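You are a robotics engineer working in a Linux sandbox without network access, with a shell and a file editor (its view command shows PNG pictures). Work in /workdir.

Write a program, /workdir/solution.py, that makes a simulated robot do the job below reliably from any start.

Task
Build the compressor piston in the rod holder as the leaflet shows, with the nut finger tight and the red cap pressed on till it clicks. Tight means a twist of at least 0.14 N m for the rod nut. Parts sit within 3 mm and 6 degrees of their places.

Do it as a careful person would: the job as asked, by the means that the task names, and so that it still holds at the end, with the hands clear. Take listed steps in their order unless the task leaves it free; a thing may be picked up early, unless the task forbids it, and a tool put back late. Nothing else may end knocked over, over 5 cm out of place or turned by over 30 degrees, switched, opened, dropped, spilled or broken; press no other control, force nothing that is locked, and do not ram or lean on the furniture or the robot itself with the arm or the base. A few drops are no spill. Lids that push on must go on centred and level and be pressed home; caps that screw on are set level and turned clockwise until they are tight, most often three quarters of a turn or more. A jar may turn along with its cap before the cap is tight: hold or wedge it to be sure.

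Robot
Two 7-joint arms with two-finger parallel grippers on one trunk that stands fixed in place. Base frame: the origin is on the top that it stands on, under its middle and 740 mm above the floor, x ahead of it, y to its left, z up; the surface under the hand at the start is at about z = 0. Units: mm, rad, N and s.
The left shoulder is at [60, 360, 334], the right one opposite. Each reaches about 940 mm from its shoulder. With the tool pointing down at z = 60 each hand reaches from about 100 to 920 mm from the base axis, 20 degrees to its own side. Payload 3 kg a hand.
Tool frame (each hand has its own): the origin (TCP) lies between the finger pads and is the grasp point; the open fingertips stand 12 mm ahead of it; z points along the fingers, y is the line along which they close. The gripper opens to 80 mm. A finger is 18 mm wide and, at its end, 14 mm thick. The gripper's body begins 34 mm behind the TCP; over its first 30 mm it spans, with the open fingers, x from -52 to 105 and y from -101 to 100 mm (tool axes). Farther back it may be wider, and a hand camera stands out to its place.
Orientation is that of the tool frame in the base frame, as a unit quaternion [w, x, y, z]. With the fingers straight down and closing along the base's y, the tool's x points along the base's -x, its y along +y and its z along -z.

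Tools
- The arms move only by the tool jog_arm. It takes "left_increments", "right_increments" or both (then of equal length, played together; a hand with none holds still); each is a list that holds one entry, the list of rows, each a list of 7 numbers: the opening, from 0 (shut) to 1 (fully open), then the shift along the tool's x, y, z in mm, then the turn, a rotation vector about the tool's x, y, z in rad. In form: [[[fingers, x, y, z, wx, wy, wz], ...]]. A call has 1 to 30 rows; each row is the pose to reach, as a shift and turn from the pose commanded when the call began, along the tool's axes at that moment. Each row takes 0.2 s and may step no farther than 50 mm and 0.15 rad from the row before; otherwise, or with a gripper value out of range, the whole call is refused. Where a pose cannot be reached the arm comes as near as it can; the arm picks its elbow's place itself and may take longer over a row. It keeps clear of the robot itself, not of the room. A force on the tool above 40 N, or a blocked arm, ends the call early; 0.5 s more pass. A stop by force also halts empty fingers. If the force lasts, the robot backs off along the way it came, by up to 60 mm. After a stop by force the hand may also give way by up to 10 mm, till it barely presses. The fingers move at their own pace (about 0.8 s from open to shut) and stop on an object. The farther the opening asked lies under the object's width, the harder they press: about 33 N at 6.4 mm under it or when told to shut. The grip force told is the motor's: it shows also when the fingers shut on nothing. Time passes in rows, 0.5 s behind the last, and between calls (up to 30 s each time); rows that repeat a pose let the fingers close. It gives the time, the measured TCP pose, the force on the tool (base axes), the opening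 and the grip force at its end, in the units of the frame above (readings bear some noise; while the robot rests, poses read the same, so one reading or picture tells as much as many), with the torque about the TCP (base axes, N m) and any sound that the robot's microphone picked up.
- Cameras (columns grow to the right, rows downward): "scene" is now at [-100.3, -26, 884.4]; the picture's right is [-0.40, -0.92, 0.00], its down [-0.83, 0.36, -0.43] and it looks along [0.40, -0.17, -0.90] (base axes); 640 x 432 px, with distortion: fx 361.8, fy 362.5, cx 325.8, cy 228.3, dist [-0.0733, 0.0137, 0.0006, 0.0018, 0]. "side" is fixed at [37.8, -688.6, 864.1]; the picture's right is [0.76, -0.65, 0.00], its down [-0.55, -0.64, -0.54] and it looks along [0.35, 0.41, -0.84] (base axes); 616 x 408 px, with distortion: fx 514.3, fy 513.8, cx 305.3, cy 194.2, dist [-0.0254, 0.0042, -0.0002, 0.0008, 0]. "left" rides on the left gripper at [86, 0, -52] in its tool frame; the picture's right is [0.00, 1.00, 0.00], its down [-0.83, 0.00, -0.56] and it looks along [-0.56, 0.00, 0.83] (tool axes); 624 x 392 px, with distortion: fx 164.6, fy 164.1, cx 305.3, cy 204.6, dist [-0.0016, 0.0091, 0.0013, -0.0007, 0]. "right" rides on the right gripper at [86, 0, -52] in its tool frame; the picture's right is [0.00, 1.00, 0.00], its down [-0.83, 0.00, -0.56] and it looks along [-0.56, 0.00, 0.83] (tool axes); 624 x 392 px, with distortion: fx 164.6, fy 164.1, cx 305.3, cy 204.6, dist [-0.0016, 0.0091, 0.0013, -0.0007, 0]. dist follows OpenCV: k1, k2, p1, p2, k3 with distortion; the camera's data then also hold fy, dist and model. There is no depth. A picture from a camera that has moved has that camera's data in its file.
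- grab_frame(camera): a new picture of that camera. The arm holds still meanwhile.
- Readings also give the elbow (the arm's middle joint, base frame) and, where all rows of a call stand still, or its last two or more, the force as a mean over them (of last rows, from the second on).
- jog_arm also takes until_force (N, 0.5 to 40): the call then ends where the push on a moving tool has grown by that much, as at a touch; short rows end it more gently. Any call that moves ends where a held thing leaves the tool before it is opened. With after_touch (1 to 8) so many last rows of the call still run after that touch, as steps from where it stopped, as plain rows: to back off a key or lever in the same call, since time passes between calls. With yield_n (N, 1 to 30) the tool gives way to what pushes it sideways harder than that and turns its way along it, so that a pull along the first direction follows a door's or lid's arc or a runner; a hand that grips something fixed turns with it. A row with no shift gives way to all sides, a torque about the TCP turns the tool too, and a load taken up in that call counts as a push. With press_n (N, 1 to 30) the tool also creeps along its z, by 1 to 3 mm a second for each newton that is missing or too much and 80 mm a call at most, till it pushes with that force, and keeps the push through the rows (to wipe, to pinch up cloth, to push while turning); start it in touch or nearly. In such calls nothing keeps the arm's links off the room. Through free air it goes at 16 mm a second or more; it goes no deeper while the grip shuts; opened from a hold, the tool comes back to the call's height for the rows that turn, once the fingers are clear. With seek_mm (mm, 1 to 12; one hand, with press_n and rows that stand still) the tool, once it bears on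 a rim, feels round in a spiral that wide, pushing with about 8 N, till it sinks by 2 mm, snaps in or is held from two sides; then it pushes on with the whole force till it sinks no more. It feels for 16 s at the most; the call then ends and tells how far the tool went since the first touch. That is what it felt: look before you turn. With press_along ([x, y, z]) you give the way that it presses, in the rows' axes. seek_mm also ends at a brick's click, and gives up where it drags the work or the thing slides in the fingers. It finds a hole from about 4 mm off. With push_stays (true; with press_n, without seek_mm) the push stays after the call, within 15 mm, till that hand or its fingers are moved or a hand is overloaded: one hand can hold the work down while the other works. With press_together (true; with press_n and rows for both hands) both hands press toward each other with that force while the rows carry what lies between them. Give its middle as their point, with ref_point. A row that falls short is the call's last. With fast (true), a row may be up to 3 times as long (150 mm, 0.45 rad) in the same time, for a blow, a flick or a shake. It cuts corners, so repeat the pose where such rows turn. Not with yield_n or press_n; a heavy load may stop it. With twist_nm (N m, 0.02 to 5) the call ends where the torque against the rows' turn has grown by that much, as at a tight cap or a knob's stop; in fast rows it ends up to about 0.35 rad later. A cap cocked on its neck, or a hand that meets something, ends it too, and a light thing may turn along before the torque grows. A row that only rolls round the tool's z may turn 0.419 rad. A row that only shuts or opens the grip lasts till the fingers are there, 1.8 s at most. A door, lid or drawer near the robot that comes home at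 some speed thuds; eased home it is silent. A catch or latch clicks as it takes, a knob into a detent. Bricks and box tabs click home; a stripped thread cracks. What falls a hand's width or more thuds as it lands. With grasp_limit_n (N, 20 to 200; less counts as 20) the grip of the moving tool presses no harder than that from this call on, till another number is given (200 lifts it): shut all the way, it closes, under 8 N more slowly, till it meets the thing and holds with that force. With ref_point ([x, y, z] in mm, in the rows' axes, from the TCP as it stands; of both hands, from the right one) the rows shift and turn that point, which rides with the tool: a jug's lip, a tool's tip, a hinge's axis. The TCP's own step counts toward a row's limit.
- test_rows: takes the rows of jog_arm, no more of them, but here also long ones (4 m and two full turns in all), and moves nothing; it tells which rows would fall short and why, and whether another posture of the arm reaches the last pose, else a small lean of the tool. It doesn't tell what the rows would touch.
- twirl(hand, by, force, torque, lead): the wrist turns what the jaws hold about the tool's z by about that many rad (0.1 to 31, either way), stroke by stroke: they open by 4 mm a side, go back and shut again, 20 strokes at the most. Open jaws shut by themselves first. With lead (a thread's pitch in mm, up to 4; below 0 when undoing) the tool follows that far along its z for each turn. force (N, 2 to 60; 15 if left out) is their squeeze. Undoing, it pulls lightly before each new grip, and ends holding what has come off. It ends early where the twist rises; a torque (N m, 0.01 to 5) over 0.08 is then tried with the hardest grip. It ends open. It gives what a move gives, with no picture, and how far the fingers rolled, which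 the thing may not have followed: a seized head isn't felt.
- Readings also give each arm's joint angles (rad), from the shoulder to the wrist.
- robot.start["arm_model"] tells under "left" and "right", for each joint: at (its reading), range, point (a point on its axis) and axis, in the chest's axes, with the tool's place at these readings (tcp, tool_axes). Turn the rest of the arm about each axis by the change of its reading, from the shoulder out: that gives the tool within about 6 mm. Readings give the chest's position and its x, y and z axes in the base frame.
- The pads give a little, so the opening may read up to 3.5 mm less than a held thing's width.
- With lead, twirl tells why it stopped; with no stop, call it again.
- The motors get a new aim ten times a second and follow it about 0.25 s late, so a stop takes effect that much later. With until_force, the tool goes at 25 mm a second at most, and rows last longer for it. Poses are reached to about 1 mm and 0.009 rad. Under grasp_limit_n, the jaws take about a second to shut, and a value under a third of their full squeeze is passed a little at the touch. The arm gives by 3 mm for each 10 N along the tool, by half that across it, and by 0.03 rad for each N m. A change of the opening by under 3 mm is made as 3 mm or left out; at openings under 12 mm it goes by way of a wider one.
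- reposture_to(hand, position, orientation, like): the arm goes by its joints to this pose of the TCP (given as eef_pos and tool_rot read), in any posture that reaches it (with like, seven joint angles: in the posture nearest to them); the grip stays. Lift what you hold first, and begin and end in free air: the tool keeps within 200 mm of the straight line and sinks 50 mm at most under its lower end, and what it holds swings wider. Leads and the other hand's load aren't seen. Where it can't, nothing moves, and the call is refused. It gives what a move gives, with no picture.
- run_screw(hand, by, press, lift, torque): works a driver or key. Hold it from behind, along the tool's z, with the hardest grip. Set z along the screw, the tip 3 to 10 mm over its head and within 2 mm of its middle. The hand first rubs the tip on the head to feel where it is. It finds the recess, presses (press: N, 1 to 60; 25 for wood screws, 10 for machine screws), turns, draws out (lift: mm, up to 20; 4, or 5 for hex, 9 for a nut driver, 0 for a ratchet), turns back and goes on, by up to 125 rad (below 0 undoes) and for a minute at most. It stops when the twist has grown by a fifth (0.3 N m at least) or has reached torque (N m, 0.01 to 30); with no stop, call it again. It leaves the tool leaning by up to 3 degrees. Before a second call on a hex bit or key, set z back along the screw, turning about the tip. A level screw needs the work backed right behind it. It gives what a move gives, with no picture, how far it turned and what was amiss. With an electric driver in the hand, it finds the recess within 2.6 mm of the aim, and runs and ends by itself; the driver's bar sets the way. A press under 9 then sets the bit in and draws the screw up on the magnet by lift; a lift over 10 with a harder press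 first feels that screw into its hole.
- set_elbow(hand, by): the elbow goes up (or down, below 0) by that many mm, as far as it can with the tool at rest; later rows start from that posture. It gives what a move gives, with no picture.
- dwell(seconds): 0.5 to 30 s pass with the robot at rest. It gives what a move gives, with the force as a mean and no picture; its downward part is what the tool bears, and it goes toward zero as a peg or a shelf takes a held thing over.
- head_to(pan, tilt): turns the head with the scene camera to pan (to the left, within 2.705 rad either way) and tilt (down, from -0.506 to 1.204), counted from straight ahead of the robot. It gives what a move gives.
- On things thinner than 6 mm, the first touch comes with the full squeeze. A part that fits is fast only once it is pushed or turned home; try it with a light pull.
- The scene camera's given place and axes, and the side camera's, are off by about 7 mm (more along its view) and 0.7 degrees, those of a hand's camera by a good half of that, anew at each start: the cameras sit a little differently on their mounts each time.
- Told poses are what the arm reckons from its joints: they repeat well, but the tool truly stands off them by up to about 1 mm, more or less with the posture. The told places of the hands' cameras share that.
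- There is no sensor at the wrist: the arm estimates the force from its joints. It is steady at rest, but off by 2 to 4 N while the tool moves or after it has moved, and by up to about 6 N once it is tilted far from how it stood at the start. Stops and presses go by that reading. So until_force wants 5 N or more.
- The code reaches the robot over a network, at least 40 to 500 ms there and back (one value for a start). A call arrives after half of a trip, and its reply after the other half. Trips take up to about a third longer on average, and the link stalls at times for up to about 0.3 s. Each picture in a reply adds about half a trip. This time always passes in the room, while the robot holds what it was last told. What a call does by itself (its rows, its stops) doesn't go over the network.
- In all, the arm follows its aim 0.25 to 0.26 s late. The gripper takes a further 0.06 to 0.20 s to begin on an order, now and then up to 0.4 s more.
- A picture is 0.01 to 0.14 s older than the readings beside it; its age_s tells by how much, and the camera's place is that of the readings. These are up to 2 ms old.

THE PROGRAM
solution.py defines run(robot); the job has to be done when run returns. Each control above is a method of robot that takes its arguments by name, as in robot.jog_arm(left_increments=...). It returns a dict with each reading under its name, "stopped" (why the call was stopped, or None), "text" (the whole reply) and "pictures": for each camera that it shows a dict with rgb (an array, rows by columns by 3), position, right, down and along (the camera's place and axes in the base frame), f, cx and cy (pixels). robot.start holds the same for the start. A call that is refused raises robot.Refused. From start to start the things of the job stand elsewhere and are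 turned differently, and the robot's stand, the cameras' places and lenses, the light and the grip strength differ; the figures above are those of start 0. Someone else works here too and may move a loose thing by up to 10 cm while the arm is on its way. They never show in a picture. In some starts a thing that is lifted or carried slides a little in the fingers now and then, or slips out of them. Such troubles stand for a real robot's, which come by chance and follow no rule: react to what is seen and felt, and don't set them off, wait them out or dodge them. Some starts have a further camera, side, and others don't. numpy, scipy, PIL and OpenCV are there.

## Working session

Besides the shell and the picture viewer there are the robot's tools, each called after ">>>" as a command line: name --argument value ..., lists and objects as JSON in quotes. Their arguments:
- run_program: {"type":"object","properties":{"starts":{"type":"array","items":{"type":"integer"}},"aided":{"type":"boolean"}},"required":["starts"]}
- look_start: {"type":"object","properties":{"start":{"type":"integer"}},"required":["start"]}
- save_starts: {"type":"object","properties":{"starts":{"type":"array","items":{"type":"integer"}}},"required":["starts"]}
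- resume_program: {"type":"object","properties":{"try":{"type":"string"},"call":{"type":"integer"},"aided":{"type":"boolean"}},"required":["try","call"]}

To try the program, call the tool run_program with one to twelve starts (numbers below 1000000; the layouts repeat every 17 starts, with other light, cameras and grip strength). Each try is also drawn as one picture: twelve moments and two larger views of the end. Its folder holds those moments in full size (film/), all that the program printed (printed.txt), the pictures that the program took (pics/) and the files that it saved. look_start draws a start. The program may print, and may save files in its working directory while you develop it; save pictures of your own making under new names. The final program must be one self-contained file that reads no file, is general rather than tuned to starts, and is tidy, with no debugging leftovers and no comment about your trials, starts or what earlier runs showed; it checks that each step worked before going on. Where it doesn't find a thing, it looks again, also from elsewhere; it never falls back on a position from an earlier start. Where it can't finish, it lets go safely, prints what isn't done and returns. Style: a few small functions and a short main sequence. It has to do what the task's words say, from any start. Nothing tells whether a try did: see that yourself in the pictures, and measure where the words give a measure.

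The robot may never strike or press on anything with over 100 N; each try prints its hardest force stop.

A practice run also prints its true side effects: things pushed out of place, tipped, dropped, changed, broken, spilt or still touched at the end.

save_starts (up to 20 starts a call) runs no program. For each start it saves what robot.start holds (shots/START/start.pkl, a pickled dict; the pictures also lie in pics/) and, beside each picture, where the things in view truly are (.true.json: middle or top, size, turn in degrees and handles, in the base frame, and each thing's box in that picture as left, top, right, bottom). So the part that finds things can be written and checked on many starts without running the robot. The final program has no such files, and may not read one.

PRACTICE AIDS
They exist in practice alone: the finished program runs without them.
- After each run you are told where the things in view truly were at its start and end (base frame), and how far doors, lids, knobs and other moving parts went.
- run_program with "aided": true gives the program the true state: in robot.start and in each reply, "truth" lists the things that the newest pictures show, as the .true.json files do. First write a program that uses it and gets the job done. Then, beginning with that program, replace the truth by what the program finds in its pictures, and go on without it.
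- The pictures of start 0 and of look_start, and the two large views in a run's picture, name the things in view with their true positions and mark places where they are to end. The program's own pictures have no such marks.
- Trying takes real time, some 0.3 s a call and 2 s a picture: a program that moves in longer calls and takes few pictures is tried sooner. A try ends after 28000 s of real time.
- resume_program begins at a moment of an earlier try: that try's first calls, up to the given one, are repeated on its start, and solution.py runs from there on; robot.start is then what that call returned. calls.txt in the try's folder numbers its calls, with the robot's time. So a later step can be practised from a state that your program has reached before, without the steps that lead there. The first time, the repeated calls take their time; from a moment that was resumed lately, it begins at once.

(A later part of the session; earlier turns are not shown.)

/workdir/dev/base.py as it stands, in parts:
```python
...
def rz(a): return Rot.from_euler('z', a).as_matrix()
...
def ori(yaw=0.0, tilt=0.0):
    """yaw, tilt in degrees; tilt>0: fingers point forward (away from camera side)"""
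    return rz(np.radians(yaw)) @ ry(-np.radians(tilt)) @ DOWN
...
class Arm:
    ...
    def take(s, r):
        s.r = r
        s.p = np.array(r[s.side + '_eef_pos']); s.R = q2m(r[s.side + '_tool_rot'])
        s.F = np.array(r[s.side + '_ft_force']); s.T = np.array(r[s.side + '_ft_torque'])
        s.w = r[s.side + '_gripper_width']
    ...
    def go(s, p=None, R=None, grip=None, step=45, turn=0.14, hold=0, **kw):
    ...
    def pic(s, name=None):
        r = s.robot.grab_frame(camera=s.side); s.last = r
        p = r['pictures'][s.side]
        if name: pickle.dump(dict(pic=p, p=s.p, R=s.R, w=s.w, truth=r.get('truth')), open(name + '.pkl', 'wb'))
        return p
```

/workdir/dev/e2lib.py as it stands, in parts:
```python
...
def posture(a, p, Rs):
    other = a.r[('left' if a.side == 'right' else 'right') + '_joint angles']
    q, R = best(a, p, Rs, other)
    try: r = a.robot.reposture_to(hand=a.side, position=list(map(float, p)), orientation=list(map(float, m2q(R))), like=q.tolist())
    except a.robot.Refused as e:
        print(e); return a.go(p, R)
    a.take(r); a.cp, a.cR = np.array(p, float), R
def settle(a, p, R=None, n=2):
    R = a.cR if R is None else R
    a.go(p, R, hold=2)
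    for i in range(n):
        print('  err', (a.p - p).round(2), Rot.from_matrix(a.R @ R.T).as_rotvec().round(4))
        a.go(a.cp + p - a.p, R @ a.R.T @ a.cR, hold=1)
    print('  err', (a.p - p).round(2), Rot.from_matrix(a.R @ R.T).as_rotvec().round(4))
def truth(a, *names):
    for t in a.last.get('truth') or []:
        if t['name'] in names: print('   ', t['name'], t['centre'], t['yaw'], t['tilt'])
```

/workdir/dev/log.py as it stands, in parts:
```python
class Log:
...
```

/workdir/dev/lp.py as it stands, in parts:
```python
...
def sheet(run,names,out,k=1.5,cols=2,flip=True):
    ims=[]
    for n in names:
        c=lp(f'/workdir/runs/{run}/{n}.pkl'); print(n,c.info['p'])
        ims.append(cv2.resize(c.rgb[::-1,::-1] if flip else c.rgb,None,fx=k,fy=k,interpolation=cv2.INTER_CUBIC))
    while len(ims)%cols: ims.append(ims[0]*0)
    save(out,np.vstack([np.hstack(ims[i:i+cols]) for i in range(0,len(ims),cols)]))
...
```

>>> resume_program --try "005_start0" --call 7 --aided true

```text
start 0: the program ran to its end; ended at 33 s after 23 calls; force stops 1, the hardest at 40 N; side effects: cp rod is still touched; picture: runs/006_start0/film.png
truly, at the start (base frame, mm): piston rod middle [528.0, 51.0, 103.0], turned -88.0 degrees; bottom plate middle [250.0, -138.0, 10.0], turned -68.0 degrees; rider band middle [255.0, -507.0, 6.0], turned -111.0 degrees; ring carrier middle [222.0, -47.0, 7.0], turned -96.0 degrees; scraper ring middle [389.0, -435.0, 4.0], turned -71.0 degrees; ring carrier middle [178.0, 35.0, 7.0], turned -78.0 degrees; sealing ring middle [179.0, -260.0, 4.0], turned -81.0 degrees; ring carrier middle [282.0, 39.0, 7.0], turned -114.0 degrees; sealing ring middle [213.0, -360.0, 4.0], turned -95.0 degrees; band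 carrier middle [369.0, 21.0, 9.0], turned -79.0 degrees; rider band middle [390.0, -526.0, 6.0], turned -98.0 degrees; dowel pin middle [529.0, 1.0, 21.0], turned -88.0 degrees; dowel pin middle [531.0, -29.0, 21.0], turned -88.0 degrees; top plate middle [336.0, 162.0, 5.0], turned -111.0 degrees; rod washer middle [532.0, -61.0, 20.0], turned -88.0 degrees; rod nut middle [269.0, -215.0, 6.0], turned -104.0 degrees
truly, at the end (base frame, mm): piston rod middle [528.0, 51.0, 142.0], turned -88.0 degrees; bottom plate middle [250.0, -138.0, 10.0], turned -68.0 degrees; rider band middle [255.0, -507.0, 6.0], turned -111.0 degrees; ring carrier middle [222.0, -47.0, 7.0], turned -96.0 degrees; scraper ring middle [389.0, -435.0, 4.0], turned -71.0 degrees; ring carrier middle [178.0, 35.0, 7.0], turned -78.0 degrees; sealing ring middle [179.0, -260.0, 4.0], turned -81.0 degrees; ring carrier middle [282.0, 39.0, 7.0], turned -114.0 degrees; sealing ring middle [213.0, -360.0, 4.0], turned -95.0 degrees; band carrier middle [369.0, 21.0, 9.0], turned -79.0 degrees; rider band middle [390.0, -526.0, 6.0], turned -98.0 degrees; dowel pin middle [529.0, 1.0, 21.0], turned -88.0 degrees; dowel pin middle [531.0, -29.0, 21.0], turned -88.0 degrees; top plate middle [336.0, 162.0, 5.0], turned -111.0 degrees; rod washer middle [532.0, -61.0, 20.0], turned -88.0 degrees; rod nut middle [269.0, -215.0, 6.0], turned -104.0 degrees
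    piston rod [528.0, 51.0, 111.0] -88.0 0
    piston rod [527.0, 51.0, 105.0] -88.0 0
    piston rod [527.0, 51.0, 114.0] -88.0 0
    piston rod [527.0, 51.0, 121.0] -88.0 0
stopped: stopped in row 1 (right hand): the force on the tool passed its limit at 40 N (the readings are from after the stop); the commanded pose is now the measured one
    piston rod [528.0, 51.0, 119.0] -88.0 0
    piston rod [528.0, 51.0, 134.0] -88.0 0
```

```bash
cd /workdir; d=$(ls -d runs/* | tail -1); cut -c1-250 $d/log.txt
```

```text
1 jog_arm r t 13.1 p [527.7, 50.3, 188.3] w 11.5 33.3 F [0.9, 1.8, -2.9] T [-0.16, 0.15, 0.19] q [0.63, 0.39, 0.1, 1.93, -0.06, 0.83, 0.72]  
2 jog_arm r t 14.3 p [527.8, 50.5, 193.4] w 11.5 33.0 F [1.1, 1.6, -3.4] T [-0.07, 0.12, -0.02] q [0.63, 0.38, 0.1, 1.92, -0.05, 0.84, 0.72]  
3 grab_frame {'camera': 'right'} taken
4 jog_arm r t 15.6 p [528.1, 50.5, 198.1] w 11.0 32.9 F [1.2, 1.9, -1.0] T [-0.05, 0.11, 0.18] q [0.63, 0.38, 0.1, 1.92, -0.05, 0.84, 0.72]  
5 jog_arm r t 16.8 p [527.8, 50.2, 200.8] w 11.0 32.9 F [1.2, 1.1, -3.7] T [0.05, 0.08, 0.12] q [0.63, 0.37, 0.1, 1.92, -0.05, 0.85, 0.72]  
6 grab_frame {'camera': 'right'} taken
7 jog_arm r t 18.0 p [527.8, 50.2, 204.9] w 11.0 32.7 F [1.0, 1.8, -3.4] T [-0.16, 0.01, -0.03] q [0.63, 0.36, 0.1, 1.92, -0.05, 0.86, 0.72]  
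8 jog_arm r t 19.2 p [527.7, 50.1, 209.1] w 11.0 33.2 F [0.8, 2.4, -3.9] T [-0.2, 0.0, 0.09] q [0.63, 0.36, 0.1, 1.92, -0.05, 0.87, 0.72]  
9 grab_frame {'camera': 'right'} taken
10 jog_arm r t 20.4 p [527.8, 50.4, 213.5] w 11.0 33.3 F [0.4, 2.6, -3.2] T [-0.25, 0.01, 0.02] q [0.63, 0.35, 0.1, 1.91, -0.05, 0.88, 0.72]  
11 jog_arm r t 21.6 p [527.8, 50.3, 216.6] w 11.0 32.9 F [0.0, 2.3, -2.7] T [-0.27, -0.06, 0.03] q [0.63, 0.35, 0.1, 1.91, -0.05, 0.88, 0.72]  
12 grab_frame {'camera': 'right'} taken
13 jog_arm r t 22.7 p [528.5, 52.2, 196.1] w 11.0 33.0 F [-0.9, 0.5, -0.6] T [-0.01, -0.07, 0.09] q [0.63, 0.38, 0.1, 1.92, -0.06, 0.85, 0.73]  stops so far: 1, the hardest at 40 N | stopped in row 1 (right hand): the force on the tool passed its lim
14 jog_arm r t 24.3 p [528.4, 52.2, 196.1] w 40.0 0.1 F [-0.9, 0.8, 0.5] T [0.02, -0.08, 0.08] q [0.63, 0.38, 0.1, 1.92, -0.06, 0.85, 0.73]  stops so far: 1, the hardest at 40 N
15 jog_arm r t 25.3 p [527.9, 50.8, 166.3] w 40.0 0.1 F [2.0, 0.7, -0.7] T [0.02, 0.16, 0.02] q [0.63, 0.43, 0.1, 1.94, -0.06, 0.78, 0.73]  stops so far: 1, the hardest at 40 N
16 jog_arm r t 26.4 p [527.9, 50.8, 166.3] w 11.5 32.8 F [1.9, 0.7, -0.6] T [0.02, 0.18, 0.02] q [0.63, 0.43, 0.1, 1.94, -0.06, 0.78, 0.73]  stops so far: 1, the hardest at 40 N
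17 jog_arm r t 27.6 p [528.2, 50.5, 173.9] w 11.5 33.8 F [-0.7, 1.7, -4.0] T [-0.19, -0.17, 0.1] q [0.63, 0.42, 0.1, 1.93, -0.06, 0.8, 0.73]  stops so far: 1, the hardest at 40 N
18 jog_arm r t 28.8 p [528.0, 50.2, 182.4] w 11.5 33.3 F [1.1, 1.8, -2.4] T [-0.23, 0.06, 0.14] q [0.63, 0.4, 0.1, 1.93, -0.06, 0.82, 0.73]  stops so far: 1, the hardest at 40 N
19 grab_frame {'camera': 'right'} taken
20 jog_arm r t 30.1 p [528.0, 50.1, 190.4] w 11.5 32.4 F [1.2, 1.2, -2.6] T [-0.2, 0.07, 0.0] q [0.63, 0.39, 0.1, 1.92, -0.06, 0.83, 0.72]  stops so far: 1, the hardest at 40 N
21 jog_arm r t 31.4 p [528.2, 50.8, 197.5] w 11.5 32.9 F [0.4, 2.2, -2.1] T [-0.25, -0.06, -0.12] q [0.63, 0.38, 0.1, 1.92, -0.06, 0.85, 0.72]  stops so far: 1, the hardest at 40 N
22 grab_frame {'camera': 'right'} taken
23 jog_arm r t 32.6 p [528.0, 50.6, 205.9] w 11.5 33.1 F [-0.4, 1.6, -1.8] T [-0.03, -0.08, 0.02] q [0.63, 0.36, 0.1, 1.92, -0.05, 0.86, 0.72]  stops so far: 1, the hardest at 40 N
```

```bash
cd /workdir && tail -3 runs/006_start0/calls.txt; cat > dev/e2.py <<'EOF'
def run(robot):
    robot = Log(robot)
    L, A = Arm(robot, 'left'), Arm(robot, 'right')
    A.grip = 0
    A.go([528, 51, 240], step=15)
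    A.go([360, -180, 310], ori(0, 0))
    L.take(A.r); posture(L, [360, -130, 190], [ori(-90, 56)]); L.pic('rodside'); L.go([420, -100, 190], ori(-130, 56)); L.pic('rodside2')
    L.go([400, 50, 250]); posture(L, [450, 400, 350], [ori(0, 0)])
    settle(A, np.array([360, -180, 208.])); A.pic('rodover'); truth(A, 'piston rod')
    A.go([360, -180, 155], step=5, until_force=8); A.pic('rodin'); truth(A, 'piston rod')
    if A.p[2] > 185:
        A.go(hold=3, press_n=10, seek_mm=4); A.cp, A.cR = A.p.copy(), A.R.copy()
        A.go(A.cp - [0, 0, 45], step=5, until_force=8)
    A.go(grip=0.5, hold=3); A.go([360, -180, 280]); A.pic('roddone'); truth(A, 'piston rod')
EOF
cat dev/base.py dev/kin.py dev/log.py dev/e2lib.py dev/e2.py > solution.py
```

```text
28 31.4 s jog_arm
29 31.4 s grab_frame
30 32.6 s jog_arm
```

>>> resume_program --try "006_start0" --call 30 --aided true

```text
start 0: the program ran to its end; ended at 57 s after 18 calls; force stops 1, the hardest at 40 N; side effects: none; picture: runs/007_start0/film.png
truly, at the start (base frame, mm): piston rod middle [528.0, 51.0, 103.0], turned -88.0 degrees; bottom plate middle [250.0, -138.0, 10.0], turned -68.0 degrees; rider band middle [255.0, -507.0, 6.0], turned -111.0 degrees; ring carrier middle [222.0, -47.0, 7.0], turned -96.0 degrees; scraper ring middle [389.0, -435.0, 4.0], turned -71.0 degrees; ring carrier middle [178.0, 35.0, 7.0], turned -78.0 degrees; sealing ring middle [179.0, -260.0, 4.0], turned -81.0 degrees; ring carrier middle [282.0, 39.0, 7.0], turned -114.0 degrees; sealing ring middle [213.0, -360.0, 4.0], turned -95.0 degrees; band carrier middle [369.0, 21.0, 9.0], turned -79.0 degrees; rider band middle [390.0, -526.0, 6.0], turned -98.0 degrees; dowel pin middle [529.0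, 1.0, 21.0], turned -88.0 degrees; dowel pin middle [531.0, -29.0, 21.0], turned -88.0 degrees; top plate middle [336.0, 162.0, 5.0], turned -111.0 degrees; rod washer middle [532.0, -61.0, 20.0], turned -88.0 degrees; rod nut middle [269.0, -215.0, 6.0], turned -104.0 degrees
truly, at the end (base frame, mm): piston rod middle [360.0, -180.0, 103.0], turned -90.0 degrees; bottom plate middle [250.0, -138.0, 10.0], turned -68.0 degrees; rider band middle [255.0, -507.0, 6.0], turned -111.0 degrees; ring carrier middle [222.0, -47.0, 7.0], turned -96.0 degrees; scraper ring middle [389.0, -435.0, 4.0], turned -71.0 degrees; ring carrier middle [178.0, 35.0, 7.0], turned -78.0 degrees; sealing ring middle [179.0, -260.0, 4.0], turned -81.0 degrees; ring carrier middle [282.0, 39.0, 7.0], turned -114.0 degrees; sealing ring middle [213.0, -360.0, 4.0], turned -95.0 degrees; band carrier middle [369.0, 21.0, 9.0], turned -79.0 degrees; rider band middle [390.0, -526.0, 6.0], turned -98.0 degrees; top plate middle [336.0, 162.0, 5.0], turned -111.0 degrees; rod washer middle [532.0, -61.0, 20.0], turned -88.0 degrees; rod nut middle [269.0, -215.0, 6.0], turned -104.0 degrees; thread cap middle [411.0, -281.0, 7.0], turned -85.0 degrees; leaflet middle [577.0, -375.0, 133.0], turned -97.0 degrees
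it found no way there; nothing moved
  err [-0.1  0.3  0.6] [0.002 0.004 0.002]
  err [-0.2  0.3 -0.3] [-0.002 -0.004  0.002]
  err [0.2 0.1 0.5] [ 0.     0.002 -0.004]
    piston rod [360.0, -179.0, 150.0] -90.0 0
stopped: stopped in row 11 (right hand): the force on the tool changed by as much as was asked; the commanded pose now lies on the row's line, as far along as the tool got
    piston rod [360.0, -180.0, 103.0] -90.0 0
    piston rod [360.0, -180.0, 103.0] -90.0 0
```

```bash
cd /workdir; d=$(ls -d runs/* | tail -1); cut -c1-200 $d/log.txt;  python3 - <<'EOF'
import sys; sys.path.insert(0,'dev')
from lp import *
sheet('007_start0',['rodside','rodside2','rodover','roddone'],'v/a.png')
EOF
```

```text
1 jog_arm r t 33.8 p [528.1, 51.1, 239.7] w 11.8 32.6 F [-0.5, 2.2, -3.8] T [-0.29, 0.05, -0.07] q [0.62, 0.32, 0.11, 1.89, -0.04, 0.94, 0.72]  stops so far: 1, the hardest at 40 N
2 jog_arm r t 35.7 p [359.6, -179.8, 310.1] w 11.8 33.6 F [-0.5, 3.6, -2.4] T [-0.25, 0.01, 0.09] q [0.52, -0.6, 0.02, 2.71, 0.01, 1.03, 0.53]  stops so far: 1, the hardest at 40 N
REFUSED reposture_to left {'like': [1.22, 0.2, -0.26, 2.33, 2.04, 0.59, -2.44]} it found no way there; nothing moved
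3 jog_arm l t 40.0 p [358.7, -128.9, 190.6] w 80.0 0.2 F [-0.6, -0.9, -0.6] T [-0.21, -0.04, -0.05] q [2.79, -0.94, -1.83, 2.53, 0.2, -0.37, -1.3]  stops so far: 1, the hardest at 40 N
4 grab_frame {'camera': 'left'} taken
5 jog_arm l t 41.7 p [418.8, -99.3, 190.3] w 80.0 0.0 F [-2.6, 0.7, 1.2] T [0.0, -0.19, 0.13] q [2.64, -1.06, -1.86, 2.13, -0.04, 0.69, -1.64]  stops so far: 1, the hardest at 40 N
6 grab_frame {'camera': 'left'} taken
7 jog_arm l t 43.3 p [399.2, 51.1, 249.9] w 80.0 0.1 F [-1.7, -0.5, 1.6] T [-0.08, -0.28, 0.14] q [2.05, -0.98, -1.58, 2.44, -0.02, 0.88, -1.68]  stops so far: 1, the hardest at 40 N
8 reposture_to l t 46.9 p [450.3, 400.1, 350.4] w 80.0 0.0 F [0.1, 1.0, 0.6] T [-0.16, 0.04, -0.02] q [2.13, 0.72, -2.36, 2.49, 0.52, 1.25, -0.55] {'like': [2.19, 0.68, -2.4, 2.5, 0.47, 1.23, -0.5]} s
9 jog_arm r t 48.4 p [359.9, -179.7, 208.6] w 11.8 33.3 F [0.8, 2.1, -1.9] T [-0.19, 0.06, -0.04] q [0.51, -0.4, 0.04, 2.84, 0.03, 0.7, 0.52]  stops so far: 1, the hardest at 40 N
10 jog_arm r t 49.4 p [359.8, -179.7, 207.7] w 11.8 33.6 F [1.3, 2.6, -1.9] T [-0.2, 0.08, 0.02] q [0.51, -0.4, 0.04, 2.85, 0.02, 0.69, 0.53]  stops so far: 1, the hardest at 40 N
11 jog_arm r t 50.4 p [360.2, -179.9, 208.5] w 11.8 33.1 F [1.4, 2.8, -1.5] T [-0.27, 0.21, 0.01] q [0.51, -0.4, 0.04, 2.85, 0.02, 0.7, 0.53]  stops so far: 1, the hardest at 40 N
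12 grab_frame {'camera': 'right'} taken
13 jog_arm r t 53.5 p [360.1, -180.4, 160.8] w 11.8 33.0 F [-1.6, 1.4, -1.4] T [-0.09, -0.15, 0.11] q [0.5, -0.26, 0.04, 2.88, 0.02, 0.52, 0.53] {'until_force': 8} stops so far: 1, the hardest at 40 N
14 grab_frame {'camera': 'right'} taken
15 jog_arm r t 55.3 p [360.1, -180.3, 160.8] w 39.8 0.0 F [-1.8, 1.3, 0.6] T [-0.09, -0.12, 0.09] q [0.5, -0.26, 0.04, 2.88, 0.02, 0.52, 0.53]  stops so far: 1, the hardest at 40 N
16 jog_arm r t 56.5 p [359.4, -179.6, 279.7] w 39.8 0.0 F [0.4, 1.6, -1.4] T [-0.24, 0.01, 0.04] q [0.5, -0.56, 0.05, 2.76, 0.03, 0.94, 0.52]  stops so far: 1, the hardest at 40 N
17 grab_frame {'camera': 'right'} taken
rodside [ 358.7 -128.9  190.6]
rodside2 [418.8 -99.3 190.3]
rodover [ 360.2 -179.9  208.5]
roddone [ 359.4 -179.6  279.7]
```

View /workdir/v/a.png

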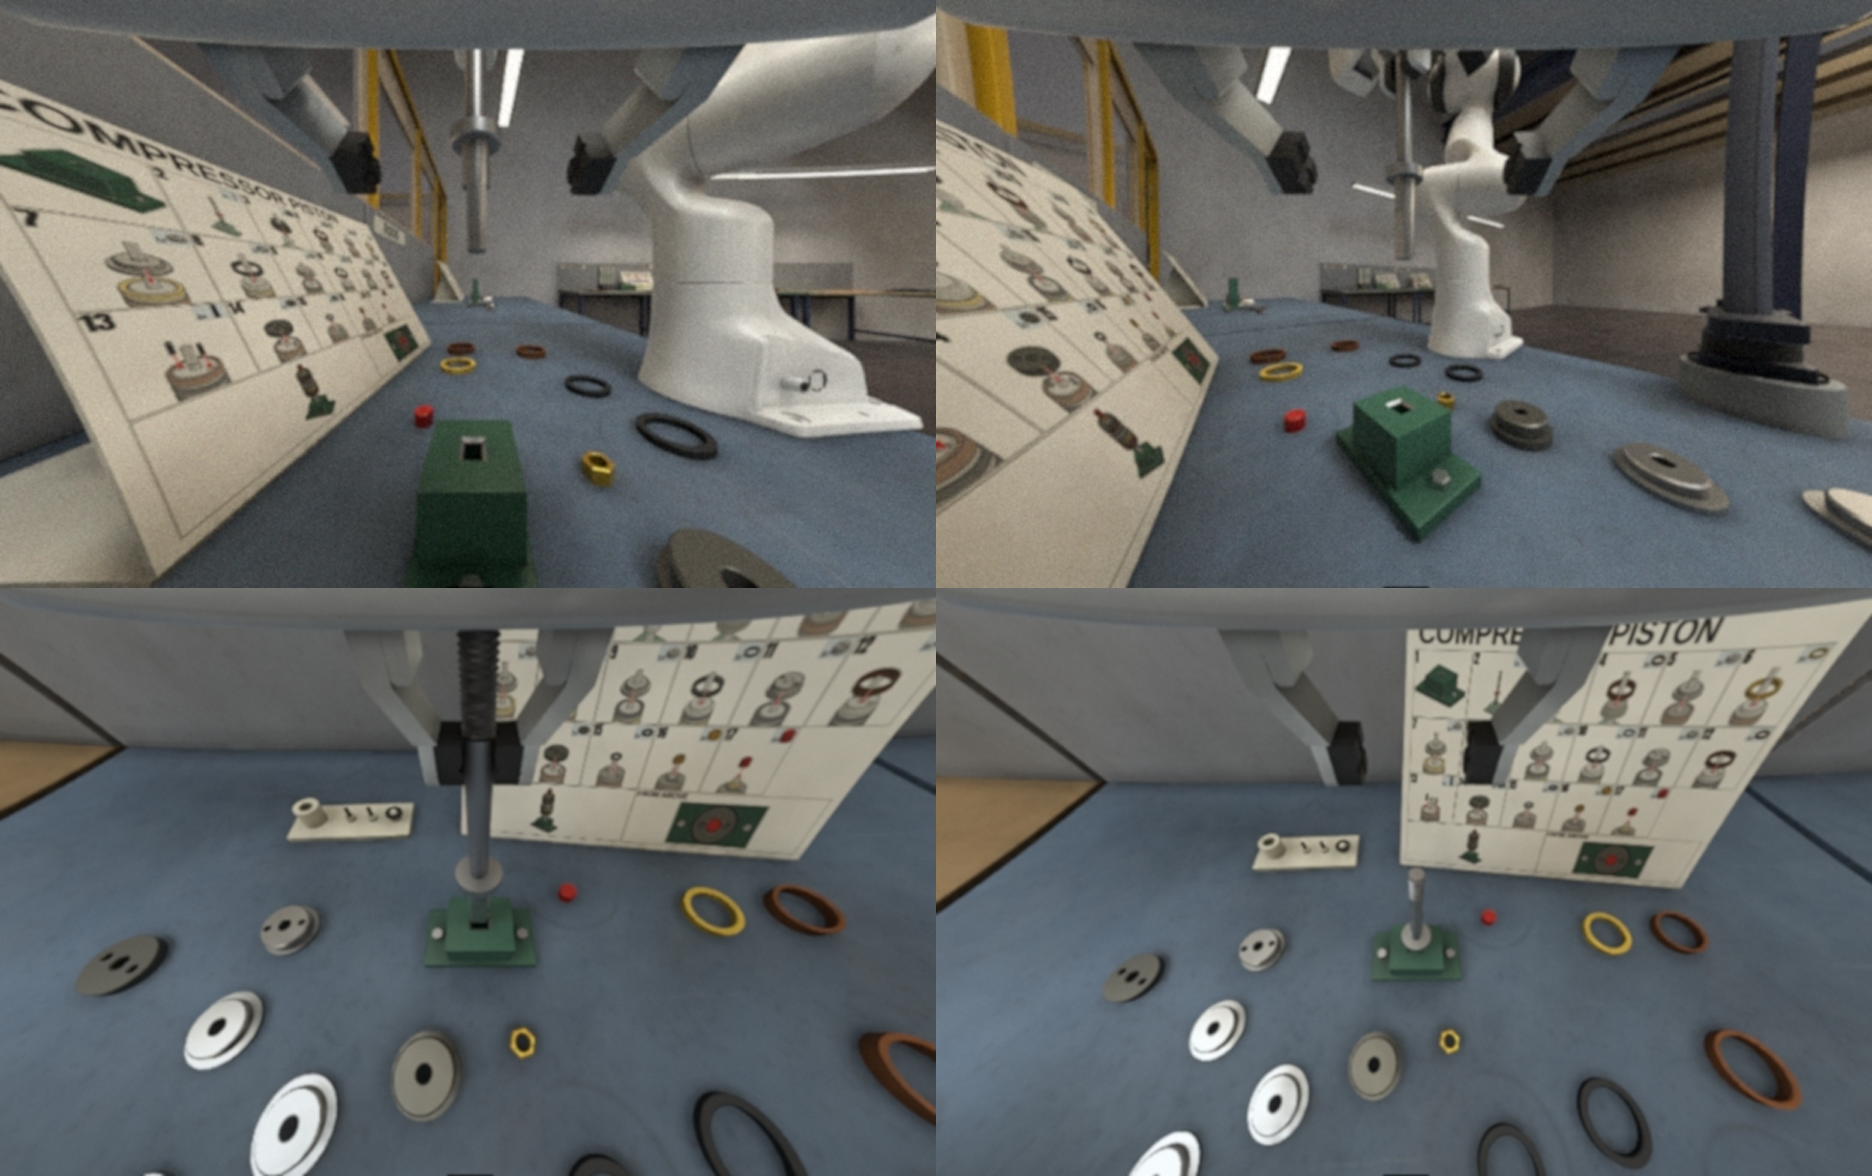

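```bash
cd /workdir && tail -1 runs/007_start0/calls.txt; cat >> dev/e2lib.py <<'EOF'
G = np.array([-8, 0, 11.]); TILT = -41
def at(x, y, z, R): return np.array([x, y, z], float) - R @ G
def tpick(A, x, y, z, yaw, name, **kw):
    R = ori(yaw, TILT)
    posture(A, at(x, y, 230, R), [R]); A.go(grip=1)
    A.go(at(x, y, 50, R), hold=1); A.pic(name + '_above')
    A.go(at(x, y, z, R), step=15, hold=1); A.pic(name + '_open')
    A.go(grip=0, **kw); A.go(at(x, y, 40, R), step=10, hold=1); A.pic(name + '_held'); truth(A, name)
    A.go(at(x, y, 230, R))
def tplace(A, z, yaw, name):
    R = ori(yaw, TILT)
    posture(A, at(360, -180, 230, R), [R])
    A.go(at(360, -180, 215, R), hold=1); A.pic(name + '_over'); truth(A, name)
    A.go(at(360, -180, z - 4, R), step=6, until_force=8); print(name, 'G at', A.p + A.R @ G); A.pic(name + '_down'); truth(A, name)
    A.go(grip=1); A.go(at(360, -180, 230, R)); A.pic(name + '_done'); truth(A, name, 'piston rod')
EOF
cat > dev/e2.py <<'EOF'
def run(robot):
    robot = Log(robot)
    L, A = Arm(robot, 'left'), Arm(robot, 'right')
    R = ori(60, TILT); u = rz(np.radians(60)) @ [1, 0, 0]
    posture(A, at(360, -180, 230, R), [R]); A.go(grip=1)
    A.go(at(360, -180, 120, R), step=6, until_force=6); print('G', A.p + A.R @ G); A.pic('gap')
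    for s in (1, -1):
        A.go(at(360, -180, 120, R) + s * 20 * u, step=2, until_force=6); print('side', s, (A.p + A.R @ G - [360, -180, 0]) @ u)
        A.go(at(360, -180, 120, R))
    A.go(at(360, -180, 75, R), step=3, until_force=6); print('deep', A.p + A.R @ G)
    A.go(at(360, -180, 100, R))
    for s in (1, -1):
        A.go(at(360, -180, 100, R) + s * 20 * u, step=2, until_force=6); print('side', s, (A.p + A.R @ G - [360, -180, 0]) @ u)
        A.go(at(360, -180, 100, R))
    A.go(at(360, -180, 230, R))
    R = ori(0, TILT)
    posture(A, at(320, -340, 230, R), [R]); A.go(at(320, -340, 15, R), grip=0.65); A.go(at(320, -340, -10, R), step=2, until_force=6); print('table', A.p, A.p + A.R @ G)
    A.go(at(320, -340, 15, R)); A.go([320, -340, 30], ori(0, 0));  A.go([320, -340, 0], step=2, until_force=6); print('table', A.p); A.go([320, -340, 230])
    tpick(A, 250, -138, 13, 120, 'bottom plate')
    tplace(A, 93, 90, 'bottom plate')
    tpick(A, 255, -507, 4, -30, 'rider band')
    tplace(A, 92, 60, 'rider band')
EOF
cat dev/base.py dev/kin.py dev/log.py dev/e2lib.py dev/e2.py > solution.py
```

```text
47 56.6 s grab_frame
```

>>> resume_program --try "007_start0" --call 48 --aided true

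```text
refused: call: 1 to 47 in that try
```

```bash
cd /workdir; d=$(ls -d runs/* | tail -1); sed 's/stops so far: 1, the hardest at 40 N//' $d/log.txt | grep -v grab_ | cut -c1-260
```

```text
1 jog_arm r t 33.8 p [528.1, 51.1, 239.7] w 11.8 32.6 F [-0.5, 2.2, -3.8] T [-0.29, 0.05, -0.07] q [0.62, 0.32, 0.11, 1.89, -0.04, 0.94, 0.72]  
2 jog_arm r t 35.7 p [359.6, -179.8, 310.1] w 11.8 33.6 F [-0.5, 3.6, -2.4] T [-0.25, 0.01, 0.09] q [0.52, -0.6, 0.02, 2.71, 0.01, 1.03, 0.53]  
REFUSED reposture_to left {'like': [1.22, 0.2, -0.26, 2.33, 2.04, 0.59, -2.44]} it found no way there; nothing moved
3 jog_arm l t 40.0 p [358.7, -128.9, 190.6] w 80.0 0.2 F [-0.6, -0.9, -0.6] T [-0.21, -0.04, -0.05] q [2.79, -0.94, -1.83, 2.53, 0.2, -0.37, -1.3]  
5 jog_arm l t 41.7 p [418.8, -99.3, 190.3] w 80.0 0.0 F [-2.6, 0.7, 1.2] T [0.0, -0.19, 0.13] q [2.64, -1.06, -1.86, 2.13, -0.04, 0.69, -1.64]  
7 jog_arm l t 43.3 p [399.2, 51.1, 249.9] w 80.0 0.1 F [-1.7, -0.5, 1.6] T [-0.08, -0.28, 0.14] q [2.05, -0.98, -1.58, 2.44, -0.02, 0.88, -1.68]  
8 reposture_to l t 46.9 p [450.3, 400.1, 350.4] w 80.0 0.0 F [0.1, 1.0, 0.6] T [-0.16, 0.04, -0.02] q [2.13, 0.72, -2.36, 2.49, 0.52, 1.25, -0.55] {'like': [2.19, 0.68, -2.4, 2.5, 0.47, 1.23, -0.5]} 
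9 jog_arm r t 48.4 p [359.9, -179.7, 208.6] w 11.8 33.3 F [0.8, 2.1, -1.9] T [-0.19, 0.06, -0.04] q [0.51, -0.4, 0.04, 2.84, 0.03, 0.7, 0.52]  
10 jog_arm r t 49.4 p [359.8, -179.7, 207.7] w 11.8 33.6 F [1.3, 2.6, -1.9] T [-0.2, 0.08, 0.02] q [0.51, -0.4, 0.04, 2.85, 0.02, 0.69, 0.53]  
11 jog_arm r t 50.4 p [360.2, -179.9, 208.5] w 11.8 33.1 F [1.4, 2.8, -1.5] T [-0.27, 0.21, 0.01] q [0.51, -0.4, 0.04, 2.85, 0.02, 0.7, 0.53]  
13 jog_arm r t 53.5 p [360.1, -180.4, 160.8] w 11.8 33.0 F [-1.6, 1.4, -1.4] T [-0.09, -0.15, 0.11] q [0.5, -0.26, 0.04, 2.88, 0.02, 0.52, 0.53] {'until_force': 8}  | stopped in row 11 (right hand): the force on the tool changed by as much as was asked; the co
15 jog_arm r t 55.3 p [360.1, -180.3, 160.8] w 39.8 0.0 F [-1.8, 1.3, 0.6] T [-0.09, -0.12, 0.09] q [0.5, -0.26, 0.04, 2.88, 0.02, 0.52, 0.53]  
16 jog_arm r t 56.5 p [359.4, -179.6, 279.7] w 39.8 0.0 F [0.4, 1.6, -1.4] T [-0.24, 0.01, 0.04] q [0.5, -0.56, 0.05, 2.76, 0.03, 0.94, 0.52]  
```

>>> resume_program --try "007_start0" --call 47 --aided true

```text
start 0: the program ran to its end; ended at 141 s after 58 calls; force stops 1, the hardest at 40 N; side effects: none; picture: runs/008_start0/film.png
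truly, at the start (base frame, mm): piston rod middle [528.0, 51.0, 103.0], turned -88.0 degrees; bottom plate middle [250.0, -138.0, 10.0], turned -68.0 degrees; rider band middle [255.0, -507.0, 6.0], turned -111.0 degrees; ring carrier middle [222.0, -47.0, 7.0], turned -96.0 degrees; scraper ring middle [389.0, -435.0, 4.0], turned -71.0 degrees; ring carrier middle [178.0, 35.0, 7.0], turned -78.0 degrees; sealing ring middle [179.0, -260.0, 4.0], turned -81.0 degrees; ring carrier middle [282.0, 39.0, 7.0], turned -114.0 degrees; sealing ring middle [213.0, -360.0, 4.0], turned -95.0 degrees; band carrier middle [369.0, 21.0, 9.0], turned -79.0 degrees; rider band middle [390.0, -526.0, 6.0], turned -98.0 degrees; dowel pin middle [529.0, 1.0, 21.0], turned -88.0 degrees; dowel pin middle [531.0, -29.0, 21.0], turned -88.0 degrees; top plate middle [336.0, 162.0, 5.0], turned -111.0 degrees; rod washer middle [532.0, -61.0, 20.0], turned -88.0 degrees; rod nut middle [269.0, -215.0, 6.0], turned -104.0 degrees
truly, at the end (base frame, mm): piston rod middle [360.0, -180.0, 103.0], turned -90.0 degrees; bottom plate middle [210.0, -204.0, 10.0], turned -73.0 degrees; rider band middle [359.0, -178.0, 50.0], turned -21.0 degrees; ring carrier middle [222.0, -47.0, 7.0], turned -96.0 degrees; scraper ring middle [389.0, -435.0, 4.0], turned -71.0 degrees; ring carrier middle [178.0, 35.0, 7.0], turned -78.0 degrees; sealing ring middle [179.0, -260.0, 4.0], turned -81.0 degrees; ring carrier middle [282.0, 39.0, 7.0], turned -114.0 degrees; sealing ring middle [213.0, -360.0, 4.0], turned -95.0 degrees; band carrier middle [369.0, 21.0, 9.0], turned -79.0 degrees; rider band middle [390.0, -526.0, 6.0], turned -98.0 degrees; top plate middle [336.0, 162.0, 5.0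], turned -111.0 degrees; rod washer middle [532.0, -61.0, 20.0], turned -88.0 degrees; rod nut middle [269.0, -215.0, 6.0], turned -104.0 degrees; thread cap middle [411.0, -281.0, 7.0], turned -85.0 degrees; leaflet middle [577.0, -375.0, 133.0], turned -97.0 degrees
G [ 360.26027712 -180.04155101  119.95356408]
side 1 20.022803978338516
stopped: stopped in row 8 (right hand): the force on the tool changed by as much as was asked; the commanded pose now lies on the row's line, as far along as the tool got
side -1 -10.56149463339475
stopped: stopped in row 14 (right hand): the force on the tool changed by as much as was asked; the commanded pose now lies on the row's line, as far along as the tool got
deep [ 359.86027712 -180.24155101   83.65356408]
side 1 19.889791276446278
stopped: stopped in row 8 (right hand): the force on the tool changed by as much as was asked; the commanded pose now lies on the row's line, as far along as the tool got
side -1 -9.801687012259409
stopped: stopped in row 9 (right hand): the force on the tool changed by as much as was asked; the commanded pose now lies on the row's line, as far along as the tool got
table [ 321.4 -339.9   14.9] [ 320.22939418 -339.90728857    1.34899897]
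stopped: stopped in row 11 (right hand): the force on the tool passed its limit at 40 N (the readings are from after the stop); the commanded pose is now the measured one
table [ 319.8 -340.3   12.1]
    bottom plate [210.0, -204.0, 10.0] -73.0 0
    bottom plate [210.0, -204.0, 10.0] -73.0 0
stopped: stopped in row 5 (right hand): the force on the tool changed by as much as was asked; the commanded pose now lies on the row's line, as far along as the tool got
bottom plate G at [ 360.22368228 -180.07185398  196.44912559]
    bottom plate [210.0, -204.0, 10.0] -73.0 0
    piston rod [360.0, -180.0, 103.0] -90.0 0
    bottom plate [210.0, -204.0, 10.0] -73.0 0
    rider band [255.0, -507.0, 42.0] -111.0 0
    rider band [390.0, -526.0, 6.0] -98.0 0
    rider band [360.0, -180.0, 217.0] -21.0 0
    rider band [390.0, -526.0, 6.0] -98.0 0
rider band G at [ 359.50320096 -179.94606053   87.5519526 ]
    rider band [360.0, -179.0, 90.0] -21.0 0
    rider band [390.0, -526.0, 6.0] -98.0 0
    piston rod [360.0, -180.0, 103.0] -90.0 0
    rider band [359.0, -178.0, 50.0] -21.0 0
    rider band [390.0, -526.0, 6.0] -98.0 0
```

```bash
cd /workdir; d=$(ls -d runs/* | tail -1); sed 's/stops so far: 1, the hardest at 40 N//' $d/log.txt | grep -v grab_ | cut -c1-230
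```

```text
1 reposture_to r t 57.8 p [360.4, -179.1, 243.8] w 39.5 0.1 F [-0.5, 3.0, 0.4] T [-0.21, 0.09, 0.11] q [0.84, -0.05, -0.16, 2.36, -0.24, 1.52, -0.27] {'like': [0.9, -0.05, -0.22, 2.36, -0.25, 1.52, -0.26]} 
2 jog_arm r t 59.0 p [360.4, -179.1, 243.8] w 79.5 0.0 F [-0.5, 3.0, 0.4] T [-0.17, 0.06, 0.14] q [0.84, -0.05, -0.16, 2.36, -0.24, 1.52, -0.27]  
3 jog_arm r t 63.9 p [360.9, -179.0, 133.5] w 79.5 0.1 F [0.1, 2.1, 0.9] T [-0.07, -0.02, 0.14] q [0.82, 0.18, -0.15, 2.42, -0.24, 1.24, -0.23] {'until_force': 6} 
5 jog_arm r t 66.6 p [370.1, -161.3, 133.5] w 79.5 0.1 F [-1.6, 1.9, -0.6] T [-0.26, 0.0, 0.16] q [0.88, 0.22, -0.2, 2.35, -0.21, 1.26, -0.24] {'until_force': 6} 
6 jog_arm r t 67.4 p [360.9, -178.9, 133.4] w 79.5 0.0 F [0.0, 2.3, -0.5] T [-0.34, 0.06, 0.02] q [0.87, 0.18, -0.2, 2.42, -0.23, 1.23, -0.24]  
7 jog_arm r t 69.5 p [354.9, -187.8, 133.2] w 79.5 0.0 F [-1.1, 5.7, -1.8] T [-0.5, 0.2, 0.29] q [0.87, 0.16, -0.21, 2.45, -0.24, 1.22, -0.24] {'until_force': 6}  | stopped in row 8 (right hand): the force on the tool changed by a
8 jog_arm r t 70.3 p [360.3, -180.1, 133.6] w 79.5 0.0 F [-0.9, 2.2, -1.1] T [-0.31, 0.12, 0.17] q [0.87, 0.18, -0.2, 2.42, -0.23, 1.23, -0.24]  
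9 jog_arm r t 73.7 p [360.5, -179.2, 97.2] w 79.5 0.0 F [0.8, 2.1, 1.9] T [-0.13, 0.11, -0.06] q [0.86, 0.27, -0.19, 2.41, -0.22, 1.14, -0.23] {'until_force': 6}  | stopped in row 14 (right hand): the force on the tool changed by 
10 jog_arm r t 74.4 p [360.5, -179.0, 113.3] w 79.5 0.1 F [-2.0, 2.0, -1.0] T [-0.38, -0.16, 0.15] q [0.86, 0.23, -0.19, 2.42, -0.23, 1.18, -0.23]  
11 jog_arm r t 77.0 p [370.7, -161.8, 113.7] w 79.5 0.0 F [-0.6, 2.1, -0.3] T [-0.17, -0.04, 0.09] q [0.86, 0.27, -0.18, 2.35, -0.21, 1.21, -0.23] {'until_force': 6} 
12 jog_arm r t 77.8 p [361.3, -178.8, 113.6] w 79.5 0.0 F [-1.5, 2.9, -1.3] T [-0.25, -0.01, 0.1] q [0.85, 0.23, -0.18, 2.42, -0.23, 1.18, -0.23]  
13 jog_arm r t 79.9 p [355.9, -187.5, 113.4] w 79.5 0.0 F [-0.2, 4.3, -0.2] T [-0.24, 0.09, -0.01] q [0.85, 0.21, -0.19, 2.45, -0.24, 1.18, -0.23] {'until_force': 6}  | stopped in row 8 (right hand): the force on the tool changed 
14 jog_arm r t 80.7 p [360.6, -179.0, 114.2] w 79.5 0.0 F [-1.3, 1.4, 0.3] T [-0.04, -0.05, -0.05] q [0.85, 0.23, -0.18, 2.42, -0.23, 1.19, -0.23]  
15 jog_arm r t 81.8 p [360.2, -180.0, 244.0] w 79.5 0.1 F [-1.0, 1.9, -0.2] T [-0.14, -0.04, 0.05] q [0.84, -0.05, -0.16, 2.36, -0.25, 1.51, -0.27]  
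16 reposture_to r t 83.2 p [321.3, -340.3, 243.8] w 79.5 0.0 F [-1.3, 4.0, -1.2] T [-0.33, 0.08, 0.34] q [0.48, -0.3, -0.43, 2.6, -0.04, 1.53, 0.14] {'like': [0.51, -0.3, -0.45, 2.6, -0.05, 1.53, 0.14]} 
17 jog_arm r t 84.8 p [321.2, -339.9, 28.6] w 51.5 0.0 F [-0.9, 1.8, 0.0] T [-0.31, 0.06, 0.13] q [0.51, 0.37, -0.4, 2.62, 0.25, 0.92, -0.14]  
18 jog_arm r t 87.2 p [321.4, -339.9, 14.9] w 51.5 0.0 F [-1.0, 2.8, 0.6] T [-0.31, -0.03, 0.21] q [0.49, 0.42, -0.38, 2.61, 0.27, 0.89, -0.16] {'until_force': 6}  | stopped in row 9 (right hand): the force on the tool changed by 
19 jog_arm r t 88.0 p [320.9, -339.8, 28.3] w 51.5 0.1 F [-1.2, 3.2, -0.8] T [-0.24, 0.0, 0.2] q [0.5, 0.37, -0.39, 2.62, 0.24, 0.92, -0.14]  
20 jog_arm r t 90.0 p [319.6, -340.4, 30.6] w 51.5 0.1 F [2.5, 3.2, 0.7] T [-0.35, 0.26, 0.03] q [-0.09, 0.24, 0.45, 2.97, 1.15, -0.12, -0.8]  
21 jog_arm r t 92.7 p [319.8, -340.3, 12.1] w 51.5 0.0 F [0.5, 0.5, 1.6] T [0.04, -0.09, 0.0] q [-0.31, 0.39, 0.62, 2.94, 1.08, -0.26, -0.79] {'until_force': 6} stops so far: 2, the hardest at 40 N | stopped in row 11 (right hand)
22 jog_arm r t 95.4 p [319.4, -339.6, 163.2] w 51.5 0.1 F [0.7, 1.9, -0.4] T [-0.21, 0.11, 0.0] q [-1.66, 0.16, 1.84, 2.62, 2.85, -0.57, -2.71]  right hand out of reach, approached as far as the arm can: row 4 (row 4: joint 5, 6 a
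23 reposture_to r t 101.0 p [249.4, -137.5, 243.3] w 51.5 0.2 F [0.4, 1.5, -0.4] T [-0.02, -0.09, -0.17] q [-1.2, 0.51, 2.42, 2.7, -0.77, 1.52, -0.4] {'like': [-1.27, 0.48, 2.48, 2.71, -0.74, 1.5, -0.42]} stops so far: 2, the hard
24 jog_arm r t 102.2 p [249.3, -137.5, 243.3] w 79.5 0.0 F [0.4, 1.5, -0.3] T [-0.02, -0.1, -0.17] q [-1.2, 0.51, 2.42, 2.7, -0.77, 1.52, -0.4]  stops so far: 2, the hardest at 40 N
25 jog_arm r t 103.7 p [249.2, -137.1, 63.8] w 79.5 0.1 F [0.8, 0.7, -1.9] T [-0.06, -0.02, -0.08] q [-1.11, -0.26, 2.29, 2.76, -0.55, 0.74, -0.43]  stops so far: 2, the hardest at 40 N
27 jog_arm r t 105.2 p [249.5, -136.6, 26.6] w 79.5 0.0 F [0.9, 1.3, 0.1] T [-0.04, 0.01, -0.04] q [-1.18, -0.44, 2.39, 2.73, -0.44, 0.6, -0.47]  stops so far: 2, the hardest at 40 N
29 jog_arm r t 106.7 p [249.5, -136.5, 26.6] w 0.0 25.7 F [0.9, 1.3, 0.1] T [-0.03, 0.03, -0.04] q [-1.18, -0.44, 2.39, 2.73, -0.44, 0.6, -0.47]  stops so far: 2, the hardest at 40 N
30 jog_arm r t 108.0 p [249.3, -137.2, 53.1] w 0.0 25.2 F [2.0, 1.8, -1.2] T [-0.15, 0.1, -0.14] q [-1.11, -0.32, 2.3, 2.76, -0.51, 0.69, -0.45]  stops so far: 2, the hardest at 40 N
32 jog_arm r t 109.7 p [249.2, -137.3, 243.7] w 0.0 25.8 F [0.0, 1.4, -2.8] T [-0.21, -0.16, -0.13] q [-1.15, 0.54, 2.37, 2.7, -0.79, 1.55, -0.38]  stops so far: 2, the hardest at 40 N
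33 reposture_to r t 111.0 p [360.0, -178.8, 243.2] w 0.0 26.1 F [0.5, 2.8, 0.2] T [-0.28, 0.04, 0.03] q [-1.2, 0.35, 2.03, 2.47, -0.69, 1.54, -0.33] {'like': [-1.22, 0.33, 2.05, 2.47, -0.68, 1.53, -0.34]} stops so far: 2, the hard
34 jog_arm r t 112.0 p [360.4, -178.8, 228.6] w 0.0 25.9 F [-0.4, 1.7, 0.5] T [-0.05, 0.11, 0.06] q [-1.18, 0.3, 1.99, 2.49, -0.69, 1.48, -0.33]  stops so far: 2, the hardest at 40 N
36 jog_arm r t 113.8 p [360.2, -178.9, 210.0] w 0.0 25.5 F [-0.8, 2.2, 3.7] T [-0.1, 0.02, -0.15] q [-1.13, 0.25, 1.93, 2.51, -0.67, 1.41, -0.34] {'until_force': 8} stops so far: 2, the hardest at 40 N | stopped in row 5 (right ha
38 jog_arm r t 115.3 p [360.2, -178.9, 209.9] w 80.0 0.0 F [-0.7, 2.4, 1.5] T [-0.11, 0.04, -0.13] q [-1.13, 0.25, 1.93, 2.51, -0.67, 1.41, -0.34]  stops so far: 2, the hardest at 40 N
39 jog_arm r t 116.1 p [360.2, -179.3, 243.8] w 80.0 0.1 F [-0.6, 2.4, 0.0] T [-0.2, -0.09, -0.08] q [-1.18, 0.37, 2.02, 2.48, -0.71, 1.55, -0.32]  stops so far: 2, the hardest at 40 N
41 reposture_to r t 119.2 p [255.6, -507.6, 243.3] w 80.0 0.1 F [-0.7, 2.2, -0.5] T [-0.15, 0.09, 0.04] q [-1.22, -0.4, 0.62, 2.65, 0.09, 1.53, -0.24] {'like': [-1.28, -0.41, 0.67, 2.65, 0.11, 1.54, -0.26]} stops so far: 2, the ha
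42 jog_arm r t 120.0 p [255.7, -507.6, 243.3] w 80.0 0.1 F [-0.7, 2.5, -0.5] T [-0.18, 0.07, 0.04] q [-1.22, -0.4, 0.62, 2.65, 0.09, 1.54, -0.24]  stops so far: 2, the hardest at 40 N
43 jog_arm r t 121.5 p [256.0, -507.2, 63.6] w 80.0 0.0 F [0.9, 3.1, 0.5] T [-0.33, 0.1, 0.24] q [-1.25, 0.23, 0.59, 2.7, -0.23, 0.99, 0.1]  stops so far: 2, the hardest at 40 N
45 jog_arm r t 123.2 p [255.7, -507.0, 17.5] w 80.0 0.0 F [-1.0, 1.6, 0.4] T [-0.24, -0.13, 0.05] q [-1.24, 0.42, 0.53, 2.66, -0.39, 0.89, 0.22]  stops so far: 2, the hardest at 40 N
47 jog_arm r t 125.0 p [255.7, -507.0, 17.5] w 55.0 33.2 F [-1.1, 1.4, 0.5] T [-0.21, -0.13, 0.05] q [-1.24, 0.42, 0.53, 2.66, -0.39, 0.89, 0.22]  stops so far: 2, the hardest at 40 N
48 jog_arm r t 126.6 p [255.9, -507.8, 53.4] w 55.0 33.0 F [0.2, 1.8, -0.9] T [-0.2, 0.2, 0.28] q [-1.27, 0.28, 0.6, 2.69, -0.27, 0.96, 0.13]  stops so far: 2, the hardest at 40 N
50 jog_arm r t 128.2 p [256.1, -508.0, 243.8] w 55.0 32.9 F [-0.1, 1.1, -2.0] T [-0.11, 0.18, 0.13] q [-1.24, -0.4, 0.63, 2.65, 0.1, 1.54, -0.24]  stops so far: 2, the hardest at 40 N
51 reposture_to r t 131.1 p [360.7, -179.2, 243.3] w 55.0 32.7 F [-0.5, 2.9, -1.1] T [-0.18, 0.07, 0.19] q [-0.81, -0.45, 1.44, 2.37, 0.08, 1.48, -0.61] {'like': [-0.79, -0.41, 1.43, 2.37, 0.05, 1.48, -0.58]} stops so far: 2, the 
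52 jog_arm r t 132.0 p [360.4, -179.6, 228.7] w 55.0 32.7 F [0.1, 2.0, -1.1] T [-0.07, 0.02, -0.03] q [-0.85, -0.43, 1.49, 2.38, 0.07, 1.44, -0.59]  stops so far: 2, the hardest at 40 N
54 jog_arm r t 138.5 p [360.1, -178.9, 101.1] w 55.0 33.5 F [-0.2, 1.9, -1.0] T [-0.09, 0.02, 0.0] q [-1.31, -0.6, 2.03, 2.42, 0.27, 1.16, -0.64] {'until_force': 8} stops so far: 2, the hardest at 40 N
56 jog_arm r t 139.6 p [360.1, -178.9, 101.1] w 80.0 0.1 F [-0.2, 1.9, -0.7] T [-0.09, 0.01, 0.01] q [-1.31, -0.6, 2.03, 2.42, 0.27, 1.16, -0.64]  stops so far: 2, the hardest at 40 N
57 jog_arm r t 140.9 p [361.1, -178.6, 244.2] w 80.0 0.2 F [-0.7, 2.0, 0.6] T [-0.21, -0.09, 0.02] q [-0.79, -0.42, 1.42, 2.37, 0.05, 1.47, -0.59]  stops so far: 2, the hardest at 40 N
```

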